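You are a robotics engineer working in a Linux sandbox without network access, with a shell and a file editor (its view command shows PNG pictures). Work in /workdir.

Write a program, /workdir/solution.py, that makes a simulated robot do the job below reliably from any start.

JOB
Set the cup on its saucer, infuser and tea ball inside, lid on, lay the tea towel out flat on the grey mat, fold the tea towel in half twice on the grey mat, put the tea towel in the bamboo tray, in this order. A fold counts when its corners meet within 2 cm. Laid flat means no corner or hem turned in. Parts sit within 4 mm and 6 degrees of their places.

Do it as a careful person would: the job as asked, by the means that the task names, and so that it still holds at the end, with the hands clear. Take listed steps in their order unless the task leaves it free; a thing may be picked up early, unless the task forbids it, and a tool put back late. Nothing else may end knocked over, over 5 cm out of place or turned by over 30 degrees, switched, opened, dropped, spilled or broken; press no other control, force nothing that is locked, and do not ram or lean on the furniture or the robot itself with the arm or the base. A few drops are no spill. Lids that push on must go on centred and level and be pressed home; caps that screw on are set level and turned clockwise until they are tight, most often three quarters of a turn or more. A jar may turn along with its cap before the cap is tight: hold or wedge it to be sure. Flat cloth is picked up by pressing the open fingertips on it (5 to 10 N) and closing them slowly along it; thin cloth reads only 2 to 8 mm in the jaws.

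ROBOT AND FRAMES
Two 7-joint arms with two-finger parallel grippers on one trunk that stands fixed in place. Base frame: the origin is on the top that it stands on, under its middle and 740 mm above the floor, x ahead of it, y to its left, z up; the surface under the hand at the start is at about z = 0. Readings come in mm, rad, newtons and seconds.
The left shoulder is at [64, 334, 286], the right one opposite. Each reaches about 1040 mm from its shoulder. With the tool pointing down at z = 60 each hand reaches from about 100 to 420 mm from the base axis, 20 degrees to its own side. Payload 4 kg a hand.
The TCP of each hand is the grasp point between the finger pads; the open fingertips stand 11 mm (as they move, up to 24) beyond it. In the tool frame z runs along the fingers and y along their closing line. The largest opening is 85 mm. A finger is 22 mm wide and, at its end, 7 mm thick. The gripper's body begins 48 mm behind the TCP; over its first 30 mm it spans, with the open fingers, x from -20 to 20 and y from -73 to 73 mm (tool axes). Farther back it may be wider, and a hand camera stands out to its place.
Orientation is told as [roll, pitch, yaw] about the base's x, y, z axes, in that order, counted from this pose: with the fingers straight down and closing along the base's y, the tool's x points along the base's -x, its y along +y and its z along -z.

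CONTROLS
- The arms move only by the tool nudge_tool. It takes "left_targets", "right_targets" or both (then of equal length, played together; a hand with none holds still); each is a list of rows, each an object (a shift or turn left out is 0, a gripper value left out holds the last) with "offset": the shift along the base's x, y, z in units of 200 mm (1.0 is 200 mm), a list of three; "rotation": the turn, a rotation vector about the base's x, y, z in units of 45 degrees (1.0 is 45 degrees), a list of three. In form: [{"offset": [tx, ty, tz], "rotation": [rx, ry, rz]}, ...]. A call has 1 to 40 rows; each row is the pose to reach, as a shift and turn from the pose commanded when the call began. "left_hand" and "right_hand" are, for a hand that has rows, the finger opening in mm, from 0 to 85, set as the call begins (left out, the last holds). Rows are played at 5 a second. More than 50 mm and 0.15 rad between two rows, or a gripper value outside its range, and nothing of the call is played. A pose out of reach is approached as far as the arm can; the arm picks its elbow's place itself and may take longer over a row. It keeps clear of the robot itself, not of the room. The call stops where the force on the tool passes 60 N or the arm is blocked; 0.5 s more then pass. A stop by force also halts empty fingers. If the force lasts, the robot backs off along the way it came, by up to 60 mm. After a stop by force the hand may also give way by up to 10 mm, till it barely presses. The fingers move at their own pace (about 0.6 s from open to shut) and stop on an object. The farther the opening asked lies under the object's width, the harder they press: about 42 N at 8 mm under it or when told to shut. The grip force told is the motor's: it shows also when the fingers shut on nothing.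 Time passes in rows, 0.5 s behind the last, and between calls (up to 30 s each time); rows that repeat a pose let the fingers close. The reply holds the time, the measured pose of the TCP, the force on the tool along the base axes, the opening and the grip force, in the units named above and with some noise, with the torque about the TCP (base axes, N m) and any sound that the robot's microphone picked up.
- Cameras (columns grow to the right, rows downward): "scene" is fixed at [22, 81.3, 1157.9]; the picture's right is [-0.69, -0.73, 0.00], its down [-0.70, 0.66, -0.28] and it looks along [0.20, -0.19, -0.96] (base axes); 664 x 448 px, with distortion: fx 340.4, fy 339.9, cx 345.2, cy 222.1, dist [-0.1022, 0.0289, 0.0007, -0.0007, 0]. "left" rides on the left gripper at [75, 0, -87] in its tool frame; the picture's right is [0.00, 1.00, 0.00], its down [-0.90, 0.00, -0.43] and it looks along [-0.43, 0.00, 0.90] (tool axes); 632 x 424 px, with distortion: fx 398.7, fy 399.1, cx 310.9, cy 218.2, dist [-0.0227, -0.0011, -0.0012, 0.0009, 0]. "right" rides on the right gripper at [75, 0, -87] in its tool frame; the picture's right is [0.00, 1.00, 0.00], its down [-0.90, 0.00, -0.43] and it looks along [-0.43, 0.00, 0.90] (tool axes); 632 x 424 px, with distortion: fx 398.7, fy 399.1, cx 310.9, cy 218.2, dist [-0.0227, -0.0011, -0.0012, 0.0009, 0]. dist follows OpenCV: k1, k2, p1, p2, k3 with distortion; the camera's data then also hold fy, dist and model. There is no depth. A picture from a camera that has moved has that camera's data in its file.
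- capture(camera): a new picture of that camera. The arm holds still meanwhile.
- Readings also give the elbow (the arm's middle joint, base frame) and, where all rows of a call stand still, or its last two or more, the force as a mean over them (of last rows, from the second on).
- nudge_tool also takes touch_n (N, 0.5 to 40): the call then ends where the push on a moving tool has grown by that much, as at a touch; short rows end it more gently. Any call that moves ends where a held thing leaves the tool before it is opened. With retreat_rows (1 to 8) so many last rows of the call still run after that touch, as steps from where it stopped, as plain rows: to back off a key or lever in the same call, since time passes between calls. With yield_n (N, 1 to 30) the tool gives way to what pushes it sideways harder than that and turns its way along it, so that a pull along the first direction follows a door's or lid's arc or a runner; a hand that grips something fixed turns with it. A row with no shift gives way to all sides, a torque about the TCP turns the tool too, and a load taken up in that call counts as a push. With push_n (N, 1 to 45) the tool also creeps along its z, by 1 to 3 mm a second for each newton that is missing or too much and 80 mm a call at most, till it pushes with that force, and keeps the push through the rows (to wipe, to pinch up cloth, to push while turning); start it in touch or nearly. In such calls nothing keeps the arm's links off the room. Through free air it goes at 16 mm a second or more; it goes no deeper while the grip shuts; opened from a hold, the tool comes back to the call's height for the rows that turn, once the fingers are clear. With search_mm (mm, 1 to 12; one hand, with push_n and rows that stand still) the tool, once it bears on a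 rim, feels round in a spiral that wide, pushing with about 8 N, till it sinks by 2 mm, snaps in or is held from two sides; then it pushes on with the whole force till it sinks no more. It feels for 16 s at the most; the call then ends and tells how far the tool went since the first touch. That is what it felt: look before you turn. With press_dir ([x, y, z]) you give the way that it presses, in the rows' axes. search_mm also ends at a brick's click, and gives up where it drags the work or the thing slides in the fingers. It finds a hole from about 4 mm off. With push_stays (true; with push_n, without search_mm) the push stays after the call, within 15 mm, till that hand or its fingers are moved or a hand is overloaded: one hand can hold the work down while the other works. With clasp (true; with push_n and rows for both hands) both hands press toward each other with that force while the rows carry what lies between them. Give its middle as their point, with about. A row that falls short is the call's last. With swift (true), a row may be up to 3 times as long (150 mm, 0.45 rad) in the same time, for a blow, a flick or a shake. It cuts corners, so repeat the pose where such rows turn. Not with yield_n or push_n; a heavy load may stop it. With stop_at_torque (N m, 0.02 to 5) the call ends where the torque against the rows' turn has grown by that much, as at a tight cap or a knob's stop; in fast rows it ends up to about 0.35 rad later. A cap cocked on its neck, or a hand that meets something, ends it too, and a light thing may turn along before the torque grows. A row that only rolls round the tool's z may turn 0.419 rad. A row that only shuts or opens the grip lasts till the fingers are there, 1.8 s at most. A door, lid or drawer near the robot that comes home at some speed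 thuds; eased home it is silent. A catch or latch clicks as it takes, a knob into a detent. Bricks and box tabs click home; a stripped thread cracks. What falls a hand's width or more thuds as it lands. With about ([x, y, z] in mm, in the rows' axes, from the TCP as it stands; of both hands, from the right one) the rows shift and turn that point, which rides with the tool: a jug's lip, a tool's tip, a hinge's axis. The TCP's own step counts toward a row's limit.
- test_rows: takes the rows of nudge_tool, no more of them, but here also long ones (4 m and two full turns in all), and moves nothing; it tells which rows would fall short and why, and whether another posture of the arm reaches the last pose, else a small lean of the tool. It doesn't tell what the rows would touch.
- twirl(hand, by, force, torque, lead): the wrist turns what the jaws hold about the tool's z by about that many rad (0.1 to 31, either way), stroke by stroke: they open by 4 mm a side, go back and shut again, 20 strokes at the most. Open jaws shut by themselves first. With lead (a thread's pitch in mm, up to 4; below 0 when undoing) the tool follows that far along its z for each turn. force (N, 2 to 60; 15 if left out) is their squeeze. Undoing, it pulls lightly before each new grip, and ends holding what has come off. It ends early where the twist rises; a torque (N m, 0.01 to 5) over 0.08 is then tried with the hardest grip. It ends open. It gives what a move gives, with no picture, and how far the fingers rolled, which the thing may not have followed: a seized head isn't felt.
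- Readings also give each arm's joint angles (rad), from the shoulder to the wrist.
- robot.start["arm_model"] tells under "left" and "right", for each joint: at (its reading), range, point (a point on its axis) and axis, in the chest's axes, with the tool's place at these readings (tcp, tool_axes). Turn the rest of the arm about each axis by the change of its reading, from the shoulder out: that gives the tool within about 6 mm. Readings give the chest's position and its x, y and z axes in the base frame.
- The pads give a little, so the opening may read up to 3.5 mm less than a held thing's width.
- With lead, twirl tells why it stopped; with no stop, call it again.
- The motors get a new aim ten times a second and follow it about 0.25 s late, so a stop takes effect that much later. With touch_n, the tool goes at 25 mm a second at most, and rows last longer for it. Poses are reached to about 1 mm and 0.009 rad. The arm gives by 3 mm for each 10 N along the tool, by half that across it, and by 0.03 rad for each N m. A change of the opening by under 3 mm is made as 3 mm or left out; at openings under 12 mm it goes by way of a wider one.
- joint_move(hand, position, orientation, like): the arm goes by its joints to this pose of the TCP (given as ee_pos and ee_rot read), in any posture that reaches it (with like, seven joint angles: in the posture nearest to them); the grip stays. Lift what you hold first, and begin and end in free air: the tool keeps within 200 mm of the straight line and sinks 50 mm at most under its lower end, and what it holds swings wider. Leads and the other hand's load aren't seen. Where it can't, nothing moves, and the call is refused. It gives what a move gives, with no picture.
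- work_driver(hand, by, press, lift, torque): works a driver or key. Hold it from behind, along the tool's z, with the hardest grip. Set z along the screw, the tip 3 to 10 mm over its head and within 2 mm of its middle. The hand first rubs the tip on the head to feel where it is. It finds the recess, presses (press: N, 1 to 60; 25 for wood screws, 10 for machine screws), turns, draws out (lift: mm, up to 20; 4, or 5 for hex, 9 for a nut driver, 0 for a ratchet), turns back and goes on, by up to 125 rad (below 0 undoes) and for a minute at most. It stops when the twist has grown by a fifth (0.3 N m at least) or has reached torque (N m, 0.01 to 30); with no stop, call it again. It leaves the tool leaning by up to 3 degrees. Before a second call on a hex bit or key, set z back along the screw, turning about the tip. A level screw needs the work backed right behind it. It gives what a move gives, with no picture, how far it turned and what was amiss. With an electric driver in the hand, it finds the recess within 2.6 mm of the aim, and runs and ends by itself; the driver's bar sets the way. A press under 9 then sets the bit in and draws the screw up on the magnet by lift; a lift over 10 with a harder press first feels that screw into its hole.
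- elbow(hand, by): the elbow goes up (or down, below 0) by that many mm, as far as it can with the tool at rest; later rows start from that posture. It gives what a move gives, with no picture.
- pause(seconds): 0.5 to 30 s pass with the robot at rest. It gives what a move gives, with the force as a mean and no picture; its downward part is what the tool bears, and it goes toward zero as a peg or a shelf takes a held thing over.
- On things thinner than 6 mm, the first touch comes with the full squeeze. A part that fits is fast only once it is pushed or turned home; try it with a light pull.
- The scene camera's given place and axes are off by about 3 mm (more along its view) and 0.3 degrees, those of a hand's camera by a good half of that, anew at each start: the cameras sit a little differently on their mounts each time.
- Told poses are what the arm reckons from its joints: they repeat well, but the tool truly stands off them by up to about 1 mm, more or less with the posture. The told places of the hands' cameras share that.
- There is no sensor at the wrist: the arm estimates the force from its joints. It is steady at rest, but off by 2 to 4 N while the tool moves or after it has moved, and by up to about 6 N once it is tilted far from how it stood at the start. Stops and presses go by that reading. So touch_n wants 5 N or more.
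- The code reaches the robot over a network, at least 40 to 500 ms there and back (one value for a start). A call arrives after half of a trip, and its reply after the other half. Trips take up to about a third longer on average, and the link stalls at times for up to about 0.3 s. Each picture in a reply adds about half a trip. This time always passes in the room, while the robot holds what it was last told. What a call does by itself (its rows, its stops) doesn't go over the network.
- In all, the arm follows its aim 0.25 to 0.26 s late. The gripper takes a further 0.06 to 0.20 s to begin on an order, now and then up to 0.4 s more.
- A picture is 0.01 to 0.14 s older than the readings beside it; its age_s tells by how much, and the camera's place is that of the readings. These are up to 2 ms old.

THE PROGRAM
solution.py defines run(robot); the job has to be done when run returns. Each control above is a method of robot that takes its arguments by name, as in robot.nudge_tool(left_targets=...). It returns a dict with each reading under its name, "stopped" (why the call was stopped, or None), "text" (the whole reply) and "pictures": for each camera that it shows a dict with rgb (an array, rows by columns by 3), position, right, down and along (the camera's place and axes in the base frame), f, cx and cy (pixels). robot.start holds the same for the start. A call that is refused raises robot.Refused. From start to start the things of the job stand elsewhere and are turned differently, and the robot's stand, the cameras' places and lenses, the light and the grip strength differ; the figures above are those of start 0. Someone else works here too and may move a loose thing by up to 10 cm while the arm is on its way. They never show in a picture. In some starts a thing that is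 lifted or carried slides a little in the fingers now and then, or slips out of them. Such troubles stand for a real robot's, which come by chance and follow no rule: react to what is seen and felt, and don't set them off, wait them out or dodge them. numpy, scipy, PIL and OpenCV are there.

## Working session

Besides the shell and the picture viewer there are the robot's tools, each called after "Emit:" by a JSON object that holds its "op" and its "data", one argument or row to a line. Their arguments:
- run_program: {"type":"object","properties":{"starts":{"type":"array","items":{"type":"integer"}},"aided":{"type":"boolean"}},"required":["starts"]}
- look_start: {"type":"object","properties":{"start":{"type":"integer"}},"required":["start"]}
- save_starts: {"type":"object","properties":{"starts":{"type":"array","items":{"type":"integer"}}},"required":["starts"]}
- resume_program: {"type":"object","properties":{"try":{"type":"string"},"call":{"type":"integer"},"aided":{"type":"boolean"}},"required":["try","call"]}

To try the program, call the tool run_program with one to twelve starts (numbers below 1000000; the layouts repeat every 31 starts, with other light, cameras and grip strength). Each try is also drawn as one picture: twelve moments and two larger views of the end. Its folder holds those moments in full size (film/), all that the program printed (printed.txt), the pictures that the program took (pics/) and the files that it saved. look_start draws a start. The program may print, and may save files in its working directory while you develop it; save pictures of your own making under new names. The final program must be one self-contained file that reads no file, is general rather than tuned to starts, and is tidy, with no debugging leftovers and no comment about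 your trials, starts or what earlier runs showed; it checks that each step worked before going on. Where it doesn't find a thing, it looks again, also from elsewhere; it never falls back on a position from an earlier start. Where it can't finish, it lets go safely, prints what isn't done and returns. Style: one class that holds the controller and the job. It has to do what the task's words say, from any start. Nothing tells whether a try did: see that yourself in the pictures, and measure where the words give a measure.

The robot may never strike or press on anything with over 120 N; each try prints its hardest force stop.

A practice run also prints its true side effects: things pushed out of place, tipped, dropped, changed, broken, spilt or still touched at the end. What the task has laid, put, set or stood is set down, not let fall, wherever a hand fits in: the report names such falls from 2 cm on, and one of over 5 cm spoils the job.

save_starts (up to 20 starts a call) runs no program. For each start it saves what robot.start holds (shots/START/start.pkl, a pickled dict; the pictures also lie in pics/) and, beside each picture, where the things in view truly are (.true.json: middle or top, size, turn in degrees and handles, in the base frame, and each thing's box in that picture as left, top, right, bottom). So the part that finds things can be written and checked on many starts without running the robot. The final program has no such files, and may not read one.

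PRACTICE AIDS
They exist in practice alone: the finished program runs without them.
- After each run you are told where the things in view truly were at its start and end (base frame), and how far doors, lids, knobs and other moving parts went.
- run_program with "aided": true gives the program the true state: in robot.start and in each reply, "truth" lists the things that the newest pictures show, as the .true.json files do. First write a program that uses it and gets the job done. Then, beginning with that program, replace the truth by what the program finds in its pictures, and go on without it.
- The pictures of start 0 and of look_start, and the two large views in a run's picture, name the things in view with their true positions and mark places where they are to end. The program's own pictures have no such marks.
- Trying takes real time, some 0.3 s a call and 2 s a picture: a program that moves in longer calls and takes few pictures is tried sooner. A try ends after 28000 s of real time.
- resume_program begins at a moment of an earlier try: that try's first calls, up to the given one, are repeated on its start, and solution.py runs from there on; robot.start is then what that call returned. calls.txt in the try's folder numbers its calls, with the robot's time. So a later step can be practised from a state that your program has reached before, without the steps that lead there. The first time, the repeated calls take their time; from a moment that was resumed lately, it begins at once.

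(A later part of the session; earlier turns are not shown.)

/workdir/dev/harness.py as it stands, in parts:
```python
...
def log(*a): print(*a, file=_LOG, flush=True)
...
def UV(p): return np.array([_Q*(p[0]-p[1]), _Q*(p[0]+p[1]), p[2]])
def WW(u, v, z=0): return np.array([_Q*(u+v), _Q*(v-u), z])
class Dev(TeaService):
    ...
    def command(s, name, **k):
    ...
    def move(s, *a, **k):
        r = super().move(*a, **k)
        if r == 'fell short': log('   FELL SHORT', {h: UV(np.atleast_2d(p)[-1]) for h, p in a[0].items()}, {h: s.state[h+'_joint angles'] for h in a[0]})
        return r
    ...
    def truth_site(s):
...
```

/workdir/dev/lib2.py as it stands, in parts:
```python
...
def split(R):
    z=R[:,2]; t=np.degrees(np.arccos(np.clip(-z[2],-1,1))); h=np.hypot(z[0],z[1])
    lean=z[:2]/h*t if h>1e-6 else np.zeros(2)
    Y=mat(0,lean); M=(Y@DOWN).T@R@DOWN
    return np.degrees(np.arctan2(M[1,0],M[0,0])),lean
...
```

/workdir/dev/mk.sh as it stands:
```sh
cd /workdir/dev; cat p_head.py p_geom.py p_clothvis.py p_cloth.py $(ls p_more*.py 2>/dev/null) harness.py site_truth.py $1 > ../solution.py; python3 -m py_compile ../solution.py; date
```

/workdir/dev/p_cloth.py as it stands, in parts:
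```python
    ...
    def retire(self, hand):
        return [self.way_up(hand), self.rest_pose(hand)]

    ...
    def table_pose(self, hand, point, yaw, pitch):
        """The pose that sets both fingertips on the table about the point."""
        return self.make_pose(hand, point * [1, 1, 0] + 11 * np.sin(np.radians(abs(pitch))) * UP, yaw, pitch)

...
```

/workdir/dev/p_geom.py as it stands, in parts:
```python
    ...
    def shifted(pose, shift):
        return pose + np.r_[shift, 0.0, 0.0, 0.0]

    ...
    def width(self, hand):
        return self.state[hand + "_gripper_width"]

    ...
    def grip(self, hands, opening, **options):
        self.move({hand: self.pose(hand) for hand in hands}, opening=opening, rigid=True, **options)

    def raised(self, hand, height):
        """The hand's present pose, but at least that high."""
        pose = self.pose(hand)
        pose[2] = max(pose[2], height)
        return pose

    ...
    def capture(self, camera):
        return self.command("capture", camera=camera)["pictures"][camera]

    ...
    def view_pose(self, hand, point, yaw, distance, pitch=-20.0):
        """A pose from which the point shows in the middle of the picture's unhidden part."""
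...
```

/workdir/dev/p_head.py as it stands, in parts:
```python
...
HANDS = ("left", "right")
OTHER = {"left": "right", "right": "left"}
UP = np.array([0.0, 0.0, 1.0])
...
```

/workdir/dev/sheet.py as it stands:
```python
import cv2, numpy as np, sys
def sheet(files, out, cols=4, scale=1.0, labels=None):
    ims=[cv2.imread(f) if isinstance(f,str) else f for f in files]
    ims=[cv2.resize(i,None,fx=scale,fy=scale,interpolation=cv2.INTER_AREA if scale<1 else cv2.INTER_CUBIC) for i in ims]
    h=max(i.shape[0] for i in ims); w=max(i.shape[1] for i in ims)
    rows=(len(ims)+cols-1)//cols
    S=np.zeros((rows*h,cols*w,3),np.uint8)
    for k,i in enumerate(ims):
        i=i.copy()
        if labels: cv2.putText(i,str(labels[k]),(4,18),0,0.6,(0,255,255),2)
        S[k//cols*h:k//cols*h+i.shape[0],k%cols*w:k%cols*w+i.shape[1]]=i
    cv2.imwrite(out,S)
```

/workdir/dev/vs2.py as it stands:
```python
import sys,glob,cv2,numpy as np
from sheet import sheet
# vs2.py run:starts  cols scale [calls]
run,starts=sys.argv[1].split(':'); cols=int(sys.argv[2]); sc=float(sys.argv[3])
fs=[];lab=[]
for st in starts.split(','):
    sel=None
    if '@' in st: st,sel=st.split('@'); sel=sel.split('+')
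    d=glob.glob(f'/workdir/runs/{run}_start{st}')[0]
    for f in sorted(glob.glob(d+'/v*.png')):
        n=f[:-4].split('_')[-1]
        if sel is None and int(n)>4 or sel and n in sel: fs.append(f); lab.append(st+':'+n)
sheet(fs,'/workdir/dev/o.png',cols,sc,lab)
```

View /workdir/dev/o.png

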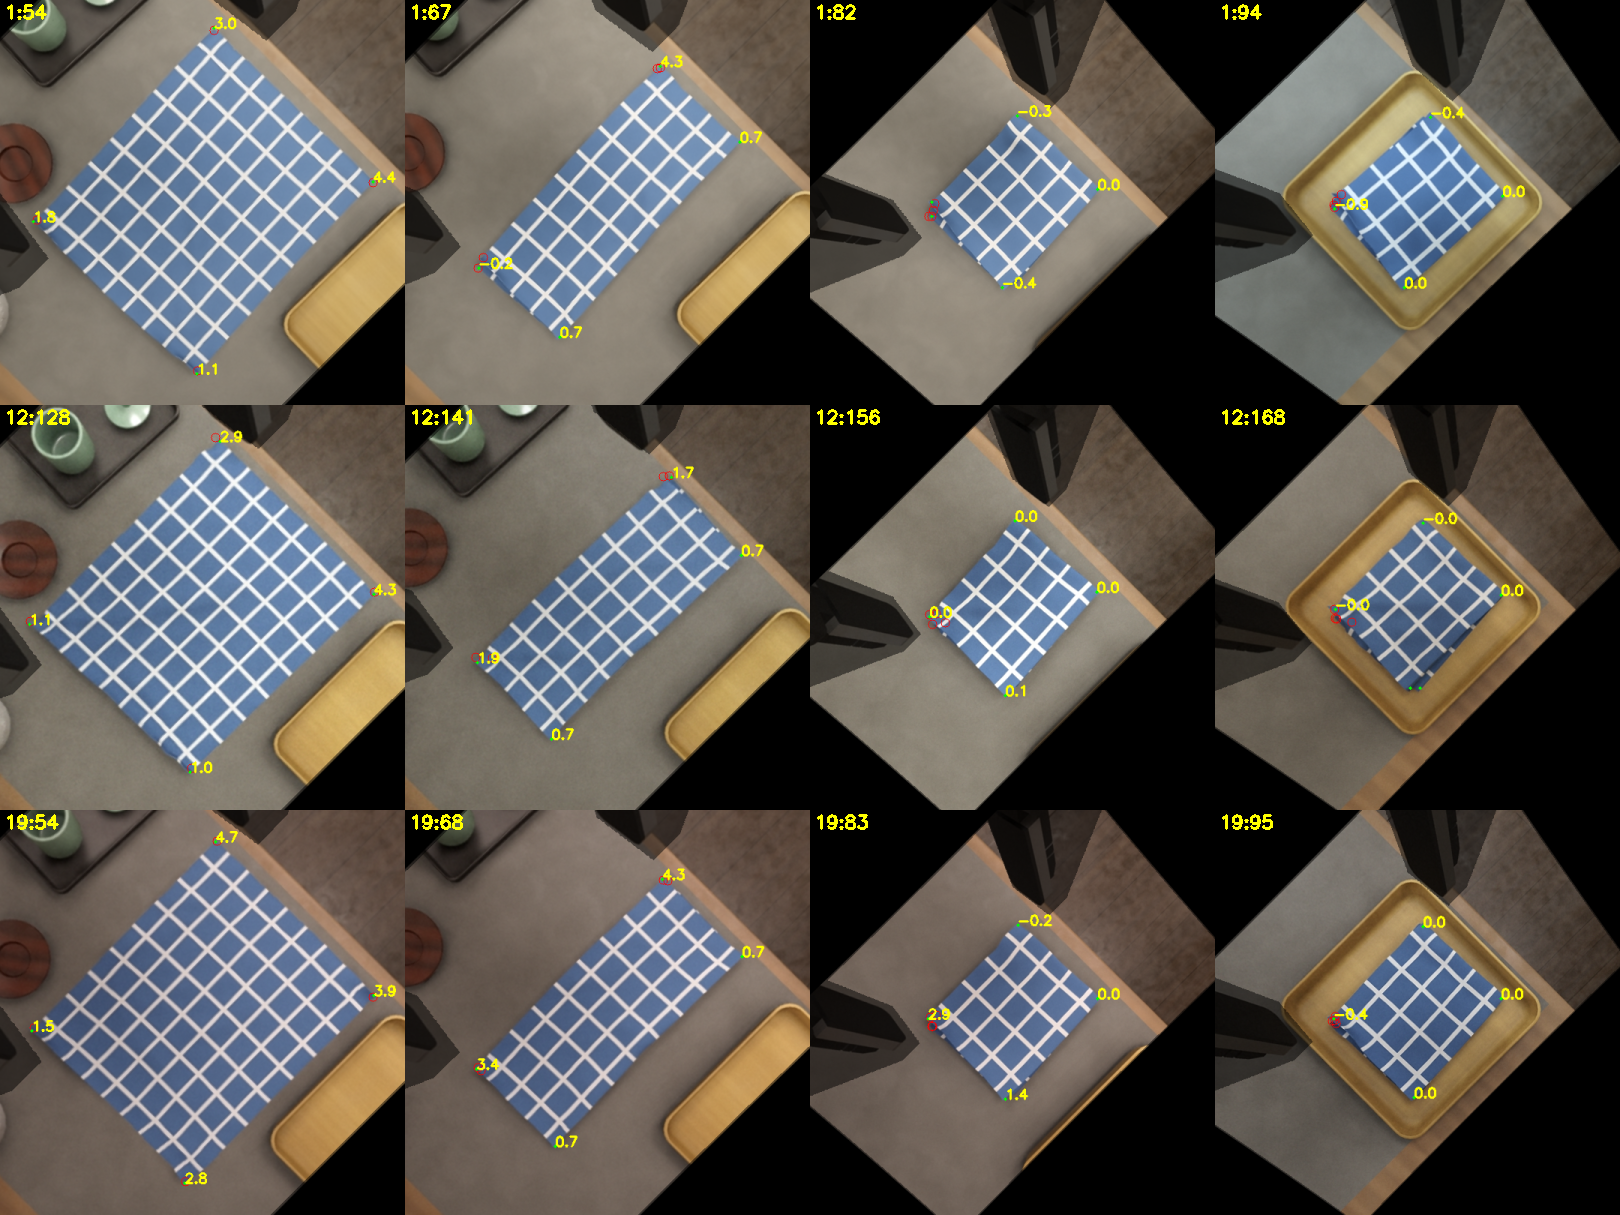

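```bash
cd /workdir/runs; for d in 055_* 056_*; do awk -v d=$d '/cap (left|right) \[\[/{if(p){print d" before "last; print d"  after "$0; p=0}; last=$0} />> smooth_out/{p=1}' $d/log.txt; done | cut -c1-130 | head -50
```

```text
055_start1 before #93 cap right [[255, -78, 15], [547, -52, 10], [506, 298, 1], [226, 255, 1]] 0.97 16.0
055_start1  after #105 cap left [[235, -66, 15], [528, -24, 9], [478, 325, 1], [202, 267, 1]] 0.99 16.0
055_start1 before #126 cap left [[262, -91, 13], [554, -72, 10], [537, 278, 1], [245, 255, 1]] 0.99 15.0
055_start1  after #132 cap left [[303, -138, 13], [597, -106, 10], [563, 242, 1], [273, 209, 1]] 0.98 14.0
055_start17 before #52 cap left [[259, 281, 1], [549, 238, 1], [505, -100, 15], [223, -66, 6]] 0.97 16.0
055_start17  after #61 cap left [[259, 281, 1], [549, 238, 1], [504, -108, 12], [215, -71, 4]] 0.99 15.0
055_start17 before #77 cap left [[190, 248, 1], [485, 260, 1], [501, -90, 1], [223, -106, 1]] 0.98 15.0
055_start17  after #89 cap left [[197, 193, 1], [492, 199, 1], [506, -141, 1], [228, -158, 1]] 0.96 16.0
055_start2 before #78 cap left [[220, 234, 2], [514, 243, 1], [519, -76, 4], [248, -110, 1]] 0.95 14.0
055_start2  after #84 cap left [[220, 234, 2], [514, 243, 1], [528, -96, 16], [248, -110, 1]] 0.96 16.0
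055_start2 before #100 cap left [[242, -78, 16], [537, -58, 15], [508, 285, 1], [218, 258, 3]] 0.98 16.0
055_start2  after #112 cap left [[286, -127, 15], [580, -89, 15], [538, 251, 1], [249, 215, 3]] 0.97 15.0
055_start30 before #47 cap right [[228, -91, 31], [488, -113, 6], [495, 235, 1], [204, 219, 1]] 0.94 31.0
055_start30  after #56 cap left [[269, -136, 18], [550, -163, 5], [513, 177, 5], [233, 143, 1]] 0.89 29.0
055_start30 before #108 cap left [[499, -57, 12], [207, -62, 15], [190, 270, 7], [477, 281, 18]] 0.96 18.0
055_start30  after #120 cap left [[523, -3, 11], [231, 7, 16], [247, 341, 7], [511, 322, 43]] 0.91 43.0
055_start4 before #84 cap left [[249, 273, 1], [537, 233, 1], [508, -98, 11], [246, -65, 19]] 0.95 19.0
055_start4  after #90 cap left [[249, 273, 1], [537, 233, 1], [510, -105, 9], [246, -65, 19]] 0.96 19.0
055_start9 before #79 cap left [[209, 280, 4], [494, 274, 1], [499, -76, 14], [210, -67, 20]] 0.99 20.0
055_start9  after #88 cap left [[209, 280, 4], [501, 274, 1], [499, -78, 12], [210, -67, 20]] 0.99 20.0
056_start11 before #49 cap left [[276, 288, 6], [566, 245, 1], [518, -96, 15], [245, -54, 16]] 0.97 16.0
056_start11  after #58 cap left [[281, 285, 6], [571, 234, 1], [533, -102, 12], [254, -57, 15]] 0.95 15.0
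056_start11 before #112 cap right [[247, -32, 16], [537, -49, 18], [559, 301, 1], [261, 312, 1]] 0.98 18.0
056_start11  after #121 cap left [[247, -32, 16], [537, -49, 17], [559, 301, 1], [261, 312, 1]] 0.98 17.0
056_start14 before #109 cap left [[524, -47, 3], [233, -59, 1], [208, 288, 1], [502, 301, 11]] 0.99 11.0
056_start14  after #111 cap left [[524, -47, 3], [233, -59, 1], [208, 288, 1], [502, 301, 11]] 0.99 11.0
056_start16 before #72 cap right [[517, -54, 13], [233, -36, 7], [249, 317, 1], [547, 293, 1]] 0.99 16.0
056_start16  after #81 cap left [[479, -71, 8], [192, -51, 2], [223, 279, 1], [520, 269, 1]] 0.94 13.0
056_start16 before #101 cap right [[515, -44, 10], [239, -38, 1], [229, 310, 1], [528, 308, 1]] 0.98 15.0
056_start16  after #111 cap left [[287, 61, 1], [100, 185, 66], [394, 186, 4], [305, 83, 1]] 0.33 92.0
056_start18 before #53 cap right [[522, 317, 3], [228, 308, 7], [240, -37, 14], [535, -30, 16]] 0.99 16.0
056_start18  after #62 cap left [[522, 317, 3], [228, 308, 7], [240, -37, 14], [535, -30, 16]] 0.99 16.0
056_start18 before #90 cap right [[530, -45, 13], [243, -47, 2], [234, 308, 1], [533, 305, 1]] 0.99 13.0
056_start18  after #99 cap left [[530, -45, 13], [243, -47, 3], [235, 307, 1], [533, 305, 1]] 0.99 14.0
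056_start18 before #125 cap right [[530, 310, 1], [237, 305, 12], [235, -30, 15], [530, -28, 17]] 0.97 17.0
056_start18  after #134 cap left [[530, 310, 1], [237, 305, 12], [235, -30, 15], [530, -28, 17]] 0.97 17.0
056_start3 before #61 cap right [[212, 273, 7], [503, 284, 2], [518, -64, 12], [234, -59, 27]] 0.99 27.0
056_start3  after #63 cap left [[212, 273, 7], [503, 284, 2], [518, -64, 12], [234, -59, 27]] 0.99 27.0
056_start3 before #81 cap right [[245, -28, 14], [535, -38, 19], [553, 294, 1], [259, 308, 1]] 0.98 19.0
056_start3  after #91 cap left [[443, -154, 3], [694, -160, 1], [663, -8, 3], [678, -216, 1]] 0.38 40.0
```

```bash
cd /workdir/dev; python3 vs2.py 057:2@37+58+72+86,7@37+49+63+77,3@37+50+111+123,30@36+72+84+102,15@98+112+126+160 5 0.6
```

```text
(no output)
```

View /workdir/dev/o.png

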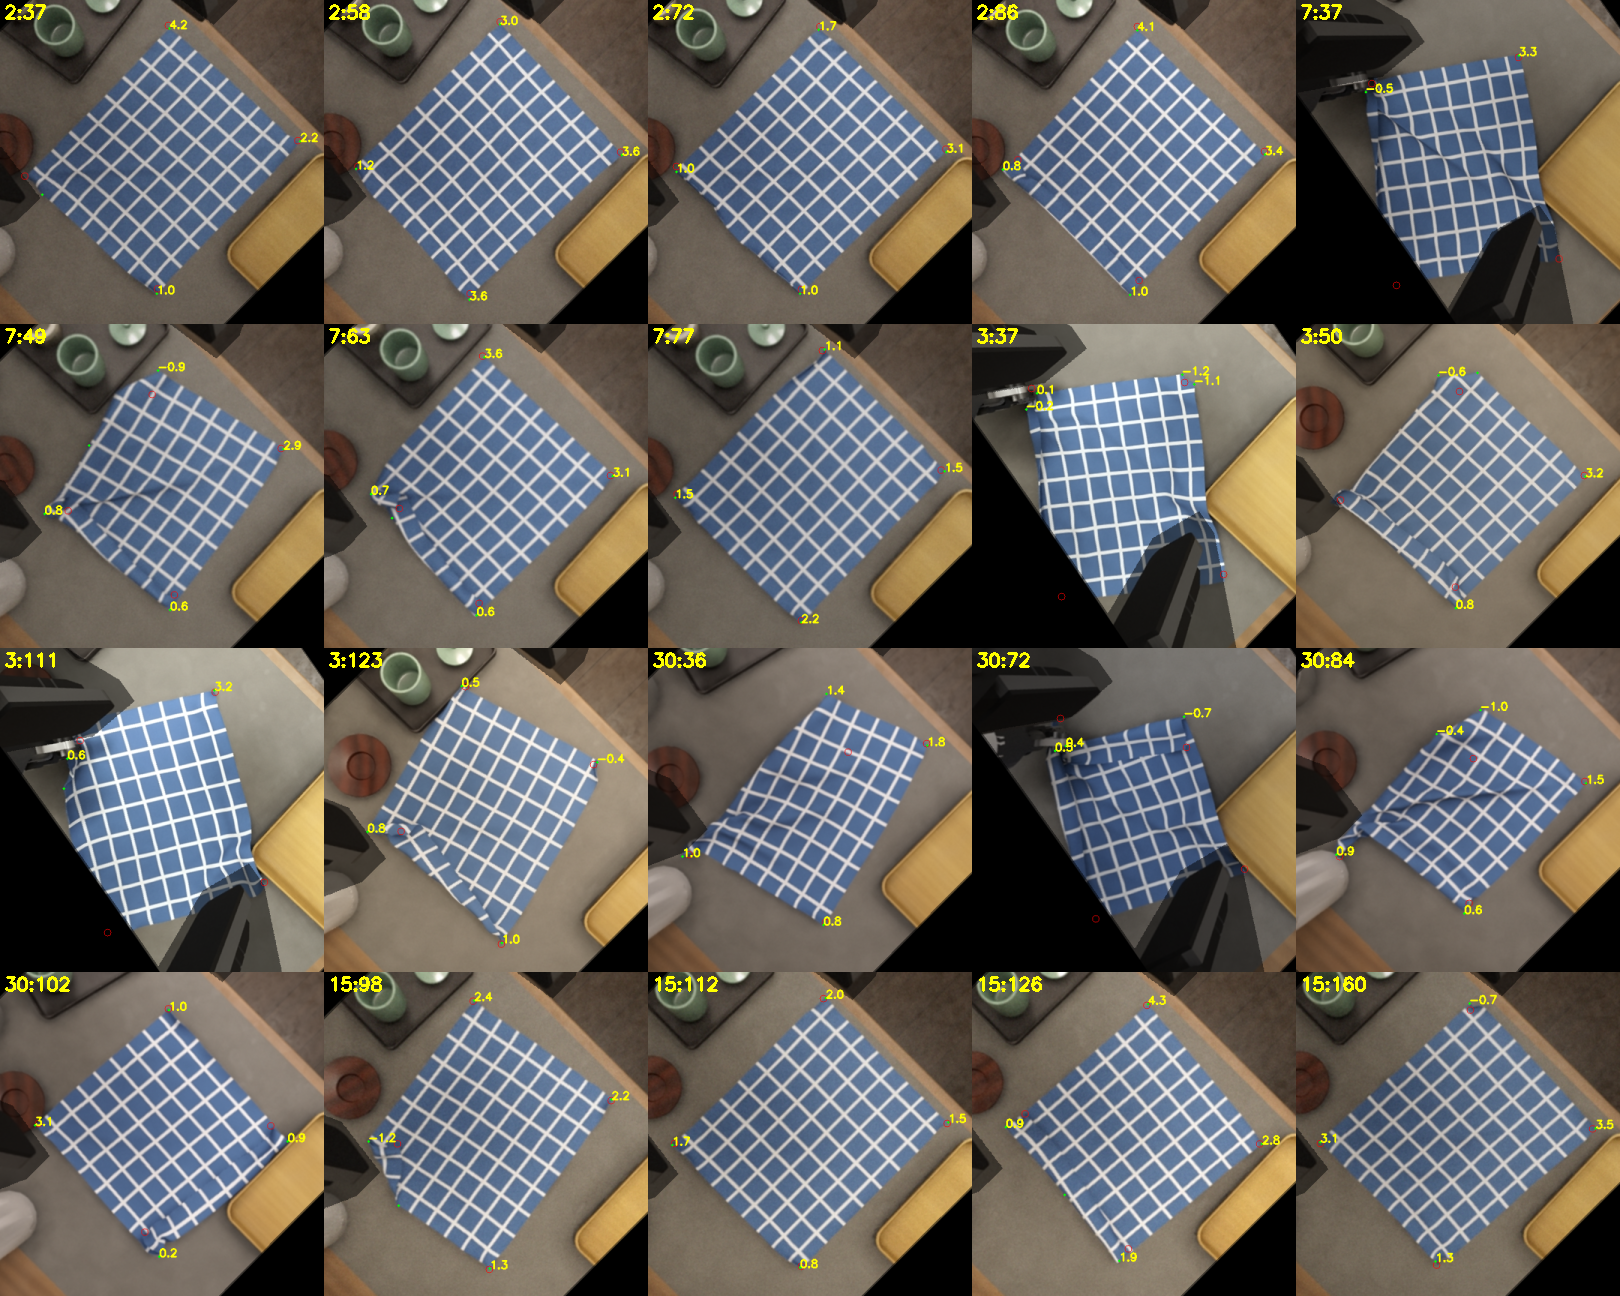

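```bash
cd /workdir/dev; cat > t_hems.py <<'E'
import glob,re,sys,numpy as np
for run in sys.argv[1:]:
  for d in sorted(glob.glob(f'/workdir/runs/{run}_*')):
    L=open(d+'/log.txt').read().split('\n'); last=None; hold=None; ws=[]
    for l in L:
        m=re.match(r'#(\d+) cap (left|right) (\[\[.*\]\]) ([\d.]+)',l)
        if l.startswith('>> pinch'): pts=[]; ws=[]; 
        m2=re.match(r'#\d+ t=\S+  ([LR])\[\s*([-\d.]+)\s+([-\d.]+)\s+([-\d.]+)\s*\] tw\S+ \[.*?\] w([\d.]+) F\[[^\]]*\]( E\[[^\]]*\])?$',l)
        if m2 and float(m2[5])<10 and float(m2[4])<10: pts.append((m2[1],float(m2[2]),float(m2[3]),float(m2[5])))
        if l.startswith('>> lay_by_hem'): hold=(pts,float(l.split()[2]))
        if m:
            c=np.array(eval(m[3])); o=float(m[4])
            if hold and last is not None and last[1]>.9 and len(hold[0])==2:
                p=np.array([q[1:3] for q in hold[0]]); k=[np.argmin(np.hypot(*(last[0][:,:2]-q).T)) for q in p]; r=[i for i in range(4) if i not in k]
                print(d.split('/')[-1][:3]+'_'+d.split('start')[-1].ljust(2),'#'+m[1].ljust(3),'far ' if p[:,1].mean()>130 else 'near',last[1],'->',o,'held z',last[0][k,2],'->',c[k,2],'free z',last[0][r,2],'->',c[r,2],'w',[q[3] for q in hold[0]],'taut %.0f'%hold[1], 'len',np.round(np.sort(np.hypot(*(c[:,:2]-np.roll(c[:,:2],1,0)).T))))
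            last=(c,o); hold=None
E
python3 t_hems.py 055 056 057 | sort -k3,3 -s
```

```text
056_14 #87  far  0.98 -> 0.98 held z [ 1 11] -> [15 10] free z [10  1] -> [ 9 15] w [2.3, 2.3] taut 272 len [291. 291. 338. 346.]
056_16 #68  far  0.98 -> 0.99 held z [13  1] -> [ 7 13] free z [13 17] -> [1 1] w [2.9, 2.6] taut 276 len [285. 299. 348. 353.]
057_1  #54  far  0.94 -> 0.99 held z [2 1] -> [15 15] free z [23 15] -> [1 1] w [2.4, 2.4] taut 272 len [294. 294. 343. 346.]
057_17 #54  far  0.94 -> 0.97 held z [9 6] -> [4 8] free z [24 13] -> [1 1] w [2.4, 2.4] taut 270 len [285. 295. 350. 352.]
057_2  #58  far  0.97 -> 0.99 held z [1 1] -> [17 16] free z [ 1 16] -> [10  1] w [2.4, 2.4] taut 273 len [284. 295. 338. 344.]
057_2  #72  far  0.99 -> 0.96 held z [10  1] -> [16 15] free z [16 17] -> [1 1] w [2.4, 2.4] taut 277 len [292. 293. 333. 336.]
057_2  #86  far  0.96 -> 0.92 held z [1 1] -> [3 9] free z [16 15] -> [1 1] w [2.4, 2.4] taut 271 len [285. 297. 298. 300.]
057_9  #64  far  0.94 -> 0.98 held z [1 1] -> [16 14] free z [ 6 15] -> [2 1] w [2.4, 2.4] taut 275 len [296. 297. 346. 346.]
057_7  #91  near 0.98 -> 0.93 held z [16 13] -> [4 1] free z [19  8] -> [18  9] w [2.9, 2.5] taut 272 len [285. 294. 328. 334.]
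056_11 #106 far  0.99 -> 0.98 held z [3 1] -> [16 18] free z [17 16] -> [1 1] w [2.5, 2.5] taut 276 len [290. 298. 344. 351.]
057_12 #114 far  0.91 -> 0.97 held z [14 21] -> [ 7 15] free z [38 18] -> [1 1] w [1.7, 2.4] taut 263 len [288. 292. 335. 349.]
057_12 #128 far  0.97 -> 0.98 held z [1 1] -> [11 17] free z [15  7] -> [1 3] w [2.4, 2.4] taut 273 len [291. 295. 339. 348.]
057_15 #112 far  0.94 -> 0.97 held z [1 9] -> [15 15] free z [11  2] -> [4 1] w [2.4, 2.4] taut 264 len [292. 294. 340. 345.]
057_15 #126 far  0.97 -> 0.88 held z [1 4] -> [3 7] free z [15 15] -> [1 1] w [2.4, 1.6] taut 263 len [271. 281. 283. 299.]
057_5  #140 far  0.92 -> 0.98 held z [10  1] -> [15 21] free z [1 2] -> [6 9] w [2.4, 2.8] taut 267 len [290. 294. 342. 351.]
057_5  #154 far  0.98 -> 0.99 held z [9 6] -> [11 13] free z [15 21] -> [2 1] w [2.4, 2.4] taut 271 len [288. 297. 348. 350.]
056_30 #130 near 0.99 -> 0.98 held z [ 1 21] -> [ 1 19] free z [15  4] -> [16  3] w [2.3, 2.3] taut 256 len [274. 277. 339. 344.]
```

```bash
cd /workdir/dev; cat xlib.py | head -40; cat x3.py; sed -n 50,58p ../runs/057_start1/calls.txt | cut -c1-150; grep -n "^#5[2-6]" ../runs/057_start1/log.txt | cut -c1-150
```

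```text
def tc(s):
    s.capture('scene'); return np.array(s.things['tea towel']['own_corners'],float)
def close(s,hand,p,yaw,d=260,pitch=-10):
    o='left' if hand=='right' else 'right'
    s.move({o:s.retire(o)})
    s.move({hand:[s.raised(hand,120),s.view_pose(hand,p,yaw,d,pitch)]},opening=85); s.capture(hand)
def stroke(s,hand,p,d,z,yaw,a=-35,b=15):
    p=p*[1,1,0]; yaw=s.make_pose(hand,p,yaw)[3]
    P=lambda t,z: np.r_[p+t*d+z*UP,yaw,0,0]
    s.go({hand:[P(a,60),P(a,z)]},opening=0)
    s.go({hand:[P(b,z),P(b,50)]},step=12)
def take2(s,pts,yaws,pitches,W=38):
    poses={h:s.make_pose(h,p*[1,1,0],y,pi) for h,p,y,pi in zip(HANDS,pts,yaws,pitches)}
    for h in HANDS: poses[h][2]=11*np.sin(np.radians(abs(poses[h][4])))
    s.pinch(poses,W); tc(s)
def hanglay(s,travel,H,shift,over=55,floor=0,pitches=None,lift=25):
    st={h:s.pose(h) for h in HANDS}
    def at(h,t,z,k=1):
        q=st[h].copy(); q[:3]=q[:3]*[1,1,0]+k*shift+t*travel+z*UP
        if k and pitches: q[4]=pitches[HANDS.index(h)]
        return q
    s.go({h:[at(h,0,H+lift,0),at(h,-H-over,H+lift-5)] for h in HANDS},step=25,hold=4); tc(s)
    s.go({h:[at(h,-H-over+20,H+3+floor),at(h,-H-over+70,H-22+floor),at(h,-15,16+floor),at(h,0,7+floor)] for h in HANDS},step=25); tc(s)
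    s.grip(HANDS,30)
    s.holding=set(); s.move({h:s.shifted(s.pose(h),60*UP) for h in HANDS})
def P(s,h,p,y,pi):
    q=s.make_pose(h,p*[1,1,0],y,pi); q[2]=11*np.sin(np.radians(abs(pi))); return q
def shut(s,h,pose,push=8):
    s.holding.add(h)
    s.move({h:s.shifted(pose,-10*UP)},step=5,rigid=True,touch_n=6)
    s.grip([h],0,hold=1,push_n=push)
def hanglay2(s,travel,H,shift,over=55,floor=0,pitches=None,lift=25,lean=35):
    st={h:s.pose(h) for h in HANDS}
    def at(h,t,z,k=1,ln=0):
        q=st[h].copy(); q[:3]=q[:3]*[1,1,0]+k*shift+t*travel+z*UP
        if k and pitches: q[4]=pitches[HANDS.index(h)]
        q[5]=-ln*(travel@s.heading(q[3]+90))
        return q
    s.go({h:[at(h,0,H+lift,0),at(h,-H-over,H+lift-5)] for h in HANDS},step=30,hold=4); tc(s)
    s.go({h:[at(h,-H-over+20,H+3+floor),at(h,-H-over+70,H-22+floor),at(h,-15,20+floor,1,lean),at(h,0,11+floor,1,lean)] for h in HANDS},step=25); tc(s)
def look(s):
    t=s.survey_towel(); x=s.things['tea towel']; print([UV(c).round().astype(int).tolist() for c in x['own_corners']],x['lies_open'],x['top_z'],'area %.3f'%(t['area']/108000),[round(float(p['score']),2) for p in t['tips']]); return t
def experiment(s):
    s.truth_site(); U,V=s.across,s.along
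    W,ins,mode=variant([(36,15,0),(30,11,1)])
    t=look(s); c=sorted(sorted([UV(p['point']) for p in t['tips']],key=lambda p:-p[1])[:2],key=lambda p:p[0])
    poses={'left':P(s,'left',WW(c[0][0]+14,c[0][1]-ins),135,0),'right':P(s,'right',WW(c[1][0]-14,c[1][1]-ins),135,0)}
    s.pinch(poses,W); w=s.pair_station()[2]; print(w,s.width('left'),s.width('right'))
    S=UV(s.site); e=128-180+16
    st=lambda v,z:s.station(WW(S[0],v,z),U,w-2)
    print(s.move(s.pair_path([st(300,200),st(340,365),st(410,365),st(410,325)]),hold=1),cs(s))
    print(s.move(s.pair_path([st(280,290),st(e+45,35),st(e,4)]),step=35),cs(s))
    s.grip(HANDS,W); s.holding=set()
    if mode==1: s.move({h:s.shifted(s.pose(h),-50*V) for h in HANDS},step=12)
    s.move({h:s.shifted(s.pose(h),50*UP) for h in HANDS}); print(cs(s))
    if mode==0:
        p={h:s.pose(h) for h in HANDS}; at=lambda t,z:{h:np.r_[p[h][:3]*[1,1,0]+t*V+z*UP,p[h][3],0,0] for h in HANDS}
        path=lambda *st:{h:[x[h] for x in st] for h in HANDS}
        s.move(path(at(40,40),at(40,3)),opening=0); s.move(path(at(-35,3),at(-30,45)),step=15)
    look(s)
50 128.4 s nudge_tool
51 130.0 s nudge_tool
52 132.5 s nudge_tool
53 134.7 s nudge_tool
54 135.1 s capture
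55 139.6 s nudge_tool
56 141.1 s nudge_tool
57 142.9 s nudge_tool
58 149.0 s nudge_tool
83:#52 t=132.5  L[257.9  27.  158.4] tw210 [ 0. -0.] w37.6 F[0 0 0] R[528.2 -63.2 160.2] tw150 [-1. -0.] w37.6 F[ 0  0 -1] E[ 324. -185.  704.]
84:#53 t=134.7  L[379.7 134.9 441.4] tw194 [-20.   0.] w85.1 F[ 1 -2  0] R[726.3 -32.8 300.4] tw180 [ 0. -0.] w85.1 F[ 0  2 -1] E[ 446. -170.  670.]
85:#54 cap left [[236, 301, 1], [530, 308, 1], [542, -35, 15], [248, -45, 15]] 0.99 16.0
90:#55 t=139.6  L[376.5 293.2 150.2] tw270 [-0. -0.] w36.8 F[0 0 0] R[392.7 -35.6 152.8] tw219 [15.  0.] w36.8 F[ 0 -1  0] E[ 339. -163.  701.]
91:#56 t=141.1  L[376.1 294.3  11.5] tw270 [0. 0.] w36.8 F[-1 -1  1] R[391.7 -35.3  14. ] tw219 [15.  0.] w36.8 F[ 0 -1  0] E[441. -27. 636.]
```

```bash
cd /workdir/dev; grep -n "def variant" -A6 xlib.py; grep -n "def cs" -A4 xlib.py; cat > x4.py <<'E'
def cs(s):
    s.capture('scene'); x=s.things['tea towel']; return [UV(c).round().astype(int).tolist() for c in x['own_corners']],x['lies_open'],x['top_z']
def variant(options):
    f='/workdir/dev/counter'; n=int(open(f).read()); open(f,'w').write(str(n+1)); v=options[n%len(options)]; print('variant',v); return v
def close(s,hand,p,yaw,d=260,pitch=-10):
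    o=OTHER[hand]
    s.move({o:s.retire(o)})
    s.move({hand:[s.raised(hand,120),s.view_pose(hand,p,yaw,d,pitch)]},opening=85); s.capture(hand)
def experiment(s):
    s.truth_site(); U,V=s.across,s.along
    c=cs(s); print(c); c=sorted(sorted(c[0],key=lambda p:p[1])[:2])
    L,R=[WW(p[0],p[1]-8) for p in c]
    close(s,'right',(L+R)/2+60*U,170,300,-25)
    # right: reverse pinch
    pose=s.table_pose('right',R+21*V-12*U,135,0)
    s.move({'right':[s.shifted(pose,120*UP+25*V)]},opening=24)
    s.move({'right':[s.shifted(pose,22*UP+18*V),s.shifted(pose,14*UP+6*V),s.shifted(pose,5*UP)]},step=10)
    s.move({'right':s.shifted(pose,-10*UP)},step=5,rigid=True,touch_n=6); print('pressed',cs(s))
    s.grip(['right'],0,hold=1,push_n=8); print('shut',s.width('right'),cs(s))
    s.grip(['right'],24,hold=1,push_n=6); print('opened',cs(s))
    s.move({'right':s.shifted(s.pose('right'),60*UP)}); print('lifted',cs(s))
    s.move({'right':s.retire('right')})
    # left: long press
    pose=s.table_pose('left',L+11*V+10*U,135,0)
    s.move({'left':[s.shifted(pose,120*UP+25*V)]},opening=0)
    s.move({'left':[s.shifted(pose,22*UP+18*V),s.shifted(pose,14*UP+6*V),s.shifted(pose,5*UP)]},step=10)
    s.move({'left':s.shifted(pose,-10*UP)},step=5,rigid=True,touch_n=8); print('pressed',cs(s))
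    s.grip(['left'],0,hold=38,push_n=25); print('held',cs(s))
    s.move({'left':s.shifted(s.pose('left'),60*UP)}); print('lifted',cs(s))
    close(s,'right',(L+R)/2+60*U,170,300,-25); print(cs(s))
E
bash mk.sh x4.py
```

```text
43:def variant(vs):
44-    f='/workdir/dev/counter'; k=int(open(f).read()); open(f,'w').write(str(k+1)); print('variant',k,vs[k]); return vs[k]
45-def cs(s): return [UV(c).round().astype(int).tolist() for c in tc(s)]
45:def cs(s): return [UV(c).round().astype(int).tolist() for c in tc(s)]
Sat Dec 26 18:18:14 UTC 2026
```

Emit:
{"op": "resume_program", "data": {
  "try": "057_start1",
  "call": 54,
  "aided": true
}}

```text
start 1: the program ran to its end; ended at 189 s after 27 calls; force stops 0; side effects: none; picture: runs/058_start1/film.png
truly, at the start (base frame, mm): wooden saucer middle [117.0, -133.0, 8.0], turned -60.0 degrees; tall tea cup middle [160.0, 39.0, 39.0], turned 42.0 degrees; tea infuser middle [99.0, 108.0, 29.0], turned 42.0 degrees; tea ball middle [170.0, 171.0, 16.0], turned 42.0 degrees; tea cup lid middle [231.0, 103.0, 19.0], turned 42.0 degrees; tea towel middle [531.0, -667.0, 18.0], its own corners [[549.0, -780.0, 1.0], [497.0, -696.0, 3.0], [507.0, -511.0, 1.0], [498.0, -713.0, 6.0]], 20% lying open; grey mat top [300.0, -223.0, 0.0], turned 135.0 degrees; towel basket top [629.0, -344.0, 4.0], turned 134.0 degrees; bamboo tray middle [629.0, -344.0, 14.0], turned 134.0 degrees
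truly, at the end (base frame, mm): wooden saucer middle [117.0, -133.0, 8.0], turned -60.0 degrees; tall tea cup middle [160.0, 39.0, 39.0], turned 42.0 degrees; tea infuser middle [99.0, 108.0, 29.0], turned 42.0 degrees; tea ball middle [170.0, 171.0, 16.0], turned 42.0 degrees; tea cup lid middle [231.0, 103.0, 19.0], turned 42.0 degrees; tea towel middle [360.0, -197.0, 2.0], its own corners [[385.0, 34.0, 1.0], [582.0, -185.0, 1.0], [354.0, -418.0, 5.0], [141.0, -216.0, 13.0]], 96% lying open; grey mat top [300.0, -223.0, 0.0], turned 135.0 degrees; towel basket top [629.0, -344.0, 4.0], turned 134.0 degrees; bamboo tray middle [629.0, -344.0, 14.0], turned 134.0 degrees; black tray middle [164.0, 103.0, 7.0], turned 132.0 degrees
([[236, 301, 1], [530, 308, 1], [542, -35, 15], [248, -45, 15]], 0.99, 16.0)
pressed ([[236, 301, 1], [530, 308, 1], [542, -46, 1], [248, -45, 15]], 1.0, 16.0)
shut 7.2 ([[248, 296, 1], [542, 281, 1], [544, -40, 1], [254, -49, 16]], 0.94, 16.0)
opened ([[248, 296, 1], [542, 281, 1], [544, -43, 1], [254, -49, 15]], 0.94, 16.0)
lifted ([[248, 296, 1], [542, 281, 1], [546, -45, 5], [254, -49, 15]], 0.95, 16.0)
pressed ([[248, 296, 1], [542, 281, 1], [546, -45, 5], [254, -59, 2]], 0.96, 16.0)
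held ([[248, 296, 1], [542, 281, 1], [546, -45, 5], [255, -59, 1]], 0.96, 16.0)
lifted ([[248, 296, 1], [542, 281, 1], [546, -45, 5], [252, -53, 13]], 0.96, 16.0)
([[248, 296, 1], [542, 281, 1], [546, -45, 5], [252, -53, 13]], 0.96, 16.0)
```

```bash
cd /workdir/dev; cat pics.py; ls ../runs/058_start1/pics | grep -v json; cut -c1-170 ../runs/058_start1/log.txt
```

```text
import sys,glob
from sheet import sheet
run=sys.argv[1]; 
d=glob.glob(f'/workdir/runs/{run}*')[0]
fs=sorted(glob.glob(d+'/pics/*.png'))
sel=sys.argv[2] if len(sys.argv)>2 else 'all'
if sel=='all': fs=[f for f in fs if '/000_' not in f]
elif sel in('left','right','scene'): fs=[f for f in fs if '/000_' not in f and sel in f]
elif '-' in sel:
    a,b=map(int,sel.split('-')); fs=[f for f in fs if a<=int(f.split('/')[-1][:3])<=b]
else: fs=[f for n in sel.split(',') for f in fs if int(f.split('/')[-1][:3])==int(n)]
cols=int(sys.argv[3]) if len(sys.argv)>3 else 3
sc=float(sys.argv[4]) if len(sys.argv)>4 else 1.0
sheet(fs,'/workdir/dev/o.png',cols,sc,[f.split('/')[-1][:-4] for f in fs])
074_left.png
075_scene.png
078_right.png
083_scene.png
085_scene.png
087_scene.png
089_scene.png
095_scene.png
097_scene.png
099_scene.png
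102_right.png
103_scene.png
site [396.4 128.4   0. ]
#1 cap scene [[236, 301, 1], [530, 308, 1], [542, -35, 15], [248, -45, 15]] 0.99 16.0
#2 t=139.8  L[146.4 458.3 240.5] tw180 [-0.  0.] w85.1 F[ 0 -1  1]
#3 t=142.3  R[467.7 -34.2 170.3] tw176 [-5.  2.] w85.1 F[ 1 -1  0] E[ 257. -203.  706.]
#4 cap right [[236, 301, 1], [530, 308, 1], [542, -35, 15], [248, -45, 15]] 0.99 16.0
#5 t=145.3  R[530.1   2.8 121.6] tw143 [-0.  0.] w24.0 F[ 0  0 -1] E[ 393. -156.  689.]
#6 t=149.0  R[529.7 -22.2   4.5] tw146 [-0. -0.] w23.7 F[1 0 1] E[483. -97. 640.]
#7 t=150.6  R[530.  -21.9   1.7] tw146 [-0. -0.] w24.0 F[0 1 2] E[484. -94. 638.] stopped in row 3 (right hand): the force on the tool changed by as much as was asked; th
#8 cap scene [[236, 301, 1], [530, 308, 1], [542, -46, 1], [248, -45, 15]] 1.0 16.0
#9 t=152.8  R[530.5 -21.8   1.8] tw146 [ 0. -0.] w7.2 F[ 0 -1  8] E[486. -97. 638.]
#10 cap scene [[248, 296, 1], [542, 281, 1], [544, -40, 1], [254, -49, 16]] 0.94 16.0
#11 t=154.7  R[530.3 -20.5   1.4] tw146 [-0. -1.] w24.3 F[2 0 5] E[486. -96. 638.]
#12 cap scene [[248, 296, 1], [542, 281, 1], [544, -43, 1], [254, -49, 15]] 0.94 16.0
#13 t=156.5  R[530.  -21.7  59.1] tw146 [-0. -0.] w24.0 F[ 0  0 -2] E[ 438. -139.  670.]
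#14 cap scene [[248, 296, 1], [542, 281, 1], [546, -45, 5], [254, -49, 15]] 0.95 16.0
#15 t=160.3  R[725.6 -31.4 300.6] tw180 [ 0. -0.] w24.0 F[-1  0 -2] E[ 452. -180.  668.]
#16 t=163.6  L[257.4 -17.8 120. ] tw213 [-0. -0.] w0.0 F[0 0 0]
#17 t=167.2  L[258.4 -41.1   4.5] tw215 [0. 0.] w0.0 F[0 1 0]
#18 t=168.7  L[258.8 -41.5   2.1] tw215 [0. 0.] w0.0 F[0 0 0] stopped in row 3 (left hand): the force on the tool changed by as much as was asked; the c
#19 cap scene [[248, 296, 1], [542, 281, 1], [546, -45, 5], [254, -59, 2]] 0.96 16.0
#20 t=177.8  L[260.7 -42.8   1.2] tw215 [-1.  0.] w0.0 F[-2  5 25]
#21 cap scene [[248, 296, 1], [542, 281, 1], [546, -45, 5], [255, -59, 1]] 0.96 16.0
#22 t=179.6  L[258.4 -41.3  45.7] tw215 [-0. -0.] w0.0 F[0 0 0]
   FELL SHORT {'left': array([260.7, -42.8,  61.2])} {'left': [1.466, 0.808, 0.117, 1.443, -0.105, 0.894, -0.534]}
#23 cap scene [[248, 296, 1], [542, 281, 1], [546, -45, 5], [252, -53, 13]] 0.96 16.0
#24 t=183.8  L[146.3 459.  239.9] tw180 [0. 0.] w0.0 F[-1 -1  0]
#25 t=187.6  R[469.1 -33.3 170. ] tw176 [-5.  1.] w84.8 F[ 1  0 -1] E[ 257. -200.  706.]
#26 cap right [[248, 296, 1], [542, 281, 1], [546, -45, 5], [252, -53, 13]] 0.96 16.0
#27 cap scene [[248, 296, 1], [542, 281, 1], [546, -45, 5], [252, -53, 13]] 0.96 16.0
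real 109
```

```bash
cd /workdir/dev; python3 pics.py 058 78,102 2 1.3
```

```text
(no output)
```

View /workdir/dev/o.png

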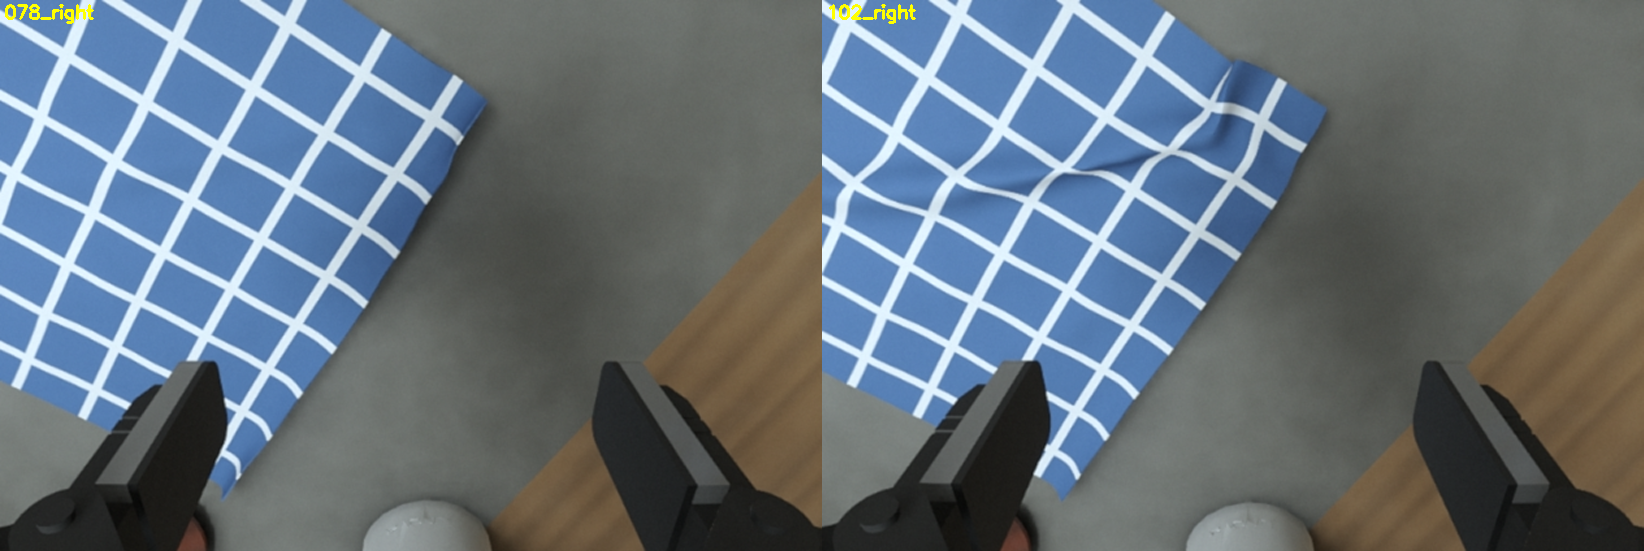

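```bash
cd /workdir/dev; python3 - <<'E'
s=open('x4.py').read()
s=s[:s.index('def experiment')]+'''def experiment(s):
    s.truth_site(); U,V=s.across,s.along
    c=cs(s); print(c); c=sorted(sorted(c[0],key=lambda p:p[1])[:2])
    L,R=[WW(p[0],p[1]-10) for p in c]
    poses={'left':s.table_pose('left',L+11*V+30*U,45,0),'right':s.table_pose('right',R+11*V-30*U,225,0)}
    at=lambda *st:{h:[s.shifted(p,z*UP+b*V) for z,b in st] for h,p in poses.items()}
    s.move(at((120,25)),opening=42)
    for k,(force,secs) in enumerate(((0,15),(0,15),(20,15))):
        s.move(at((22,18),(14,6),(5,0),(1.5,0)),step=12)
        if force: s.grip(HANDS,42,hold=2,push_n=force)
        print('pressed',cs(s))
        s.command('pause',seconds=secs)
        s.move(at((40,0))); print('lifted',cs(s))
    close(s,'right',(L+R)/2+60*U,170,300,-25); print(cs(s))
'''
open('x4.py','w').write(s)
E
bash mk.sh x4.py
```

```text
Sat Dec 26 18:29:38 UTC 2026
```

Emit:
{"op": "resume_program", "data": {
  "try": "057_start1",
  "call": 54,
  "aided": true
}}

```text
start 1: the program ran to its end; ended at 213 s after 22 calls; force stops 0; side effects: none; picture: runs/059_start1/film.png
truly, at the start (base frame, mm): wooden saucer middle [117.0, -133.0, 8.0], turned -60.0 degrees; tall tea cup middle [160.0, 39.0, 39.0], turned 42.0 degrees; tea infuser middle [99.0, 108.0, 29.0], turned 42.0 degrees; tea ball middle [170.0, 171.0, 16.0], turned 42.0 degrees; tea cup lid middle [231.0, 103.0, 19.0], turned 42.0 degrees; tea towel middle [531.0, -667.0, 18.0], its own corners [[549.0, -780.0, 1.0], [497.0, -696.0, 3.0], [507.0, -511.0, 1.0], [498.0, -713.0, 6.0]], 20% lying open; grey mat top [300.0, -223.0, 0.0], turned 135.0 degrees; towel basket top [629.0, -344.0, 4.0], turned 134.0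 degrees; bamboo tray middle [629.0, -344.0, 14.0], turned 134.0 degrees
truly, at the end (base frame, mm): wooden saucer middle [117.0, -133.0, 8.0], turned -60.0 degrees; tall tea cup middle [160.0, 39.0, 39.0], turned 42.0 degrees; tea infuser middle [99.0, 108.0, 29.0], turned 42.0 degrees; tea ball middle [170.0, 171.0, 16.0], turned 42.0 degrees; tea cup lid middle [231.0, 103.0, 19.0], turned 42.0 degrees; tea towel middle [365.0, -184.0, 2.0], its own corners [[380.0, 46.0, 1.0], [592.0, -157.0, 1.0], [354.0, -412.0, 11.0], [142.0, -209.0, 13.0]], 99% lying open; grey mat top [300.0, -223.0, 0.0], turned 135.0 degrees; towel basket top [629.0, -344.0, 4.0], turned 134.0 degrees; bamboo tray middle [629.0, -344.0, 14.0], turned 134.0 degrees; black tray middle [164.0, 103.0, 7.0], turned 132.0 degrees
([[236, 301, 1], [530, 308, 1], [542, -35, 15], [248, -45, 15]], 0.99, 16.0)
pressed ([[236, 301, 1], [530, 308, 1], [542, -45, 4], [248, -47, 14]], 1.0, 14.0)
lifted ([[236, 301, 1], [530, 308, 1], [542, -38, 13], [248, -45, 15]], 0.99, 16.0)
pressed ([[236, 301, 1], [530, 308, 1], [542, -45, 5], [248, -45, 15]], 1.0, 15.0)
lifted ([[236, 301, 1], [530, 308, 1], [542, -38, 13], [248, -45, 15]], 0.99, 16.0)
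pressed ([[236, 301, 1], [530, 308, 1], [542, -45, 0], [250, -54, 3]], 1.0, 8.0)
lifted ([[236, 301, 1], [530, 308, 1], [542, -41, 11], [250, -54, 3]], 0.99, 12.0)
([[236, 301, 1], [530, 308, 1], [542, -41, 11], [248, -47, 13]], 0.99, 13.0)
```

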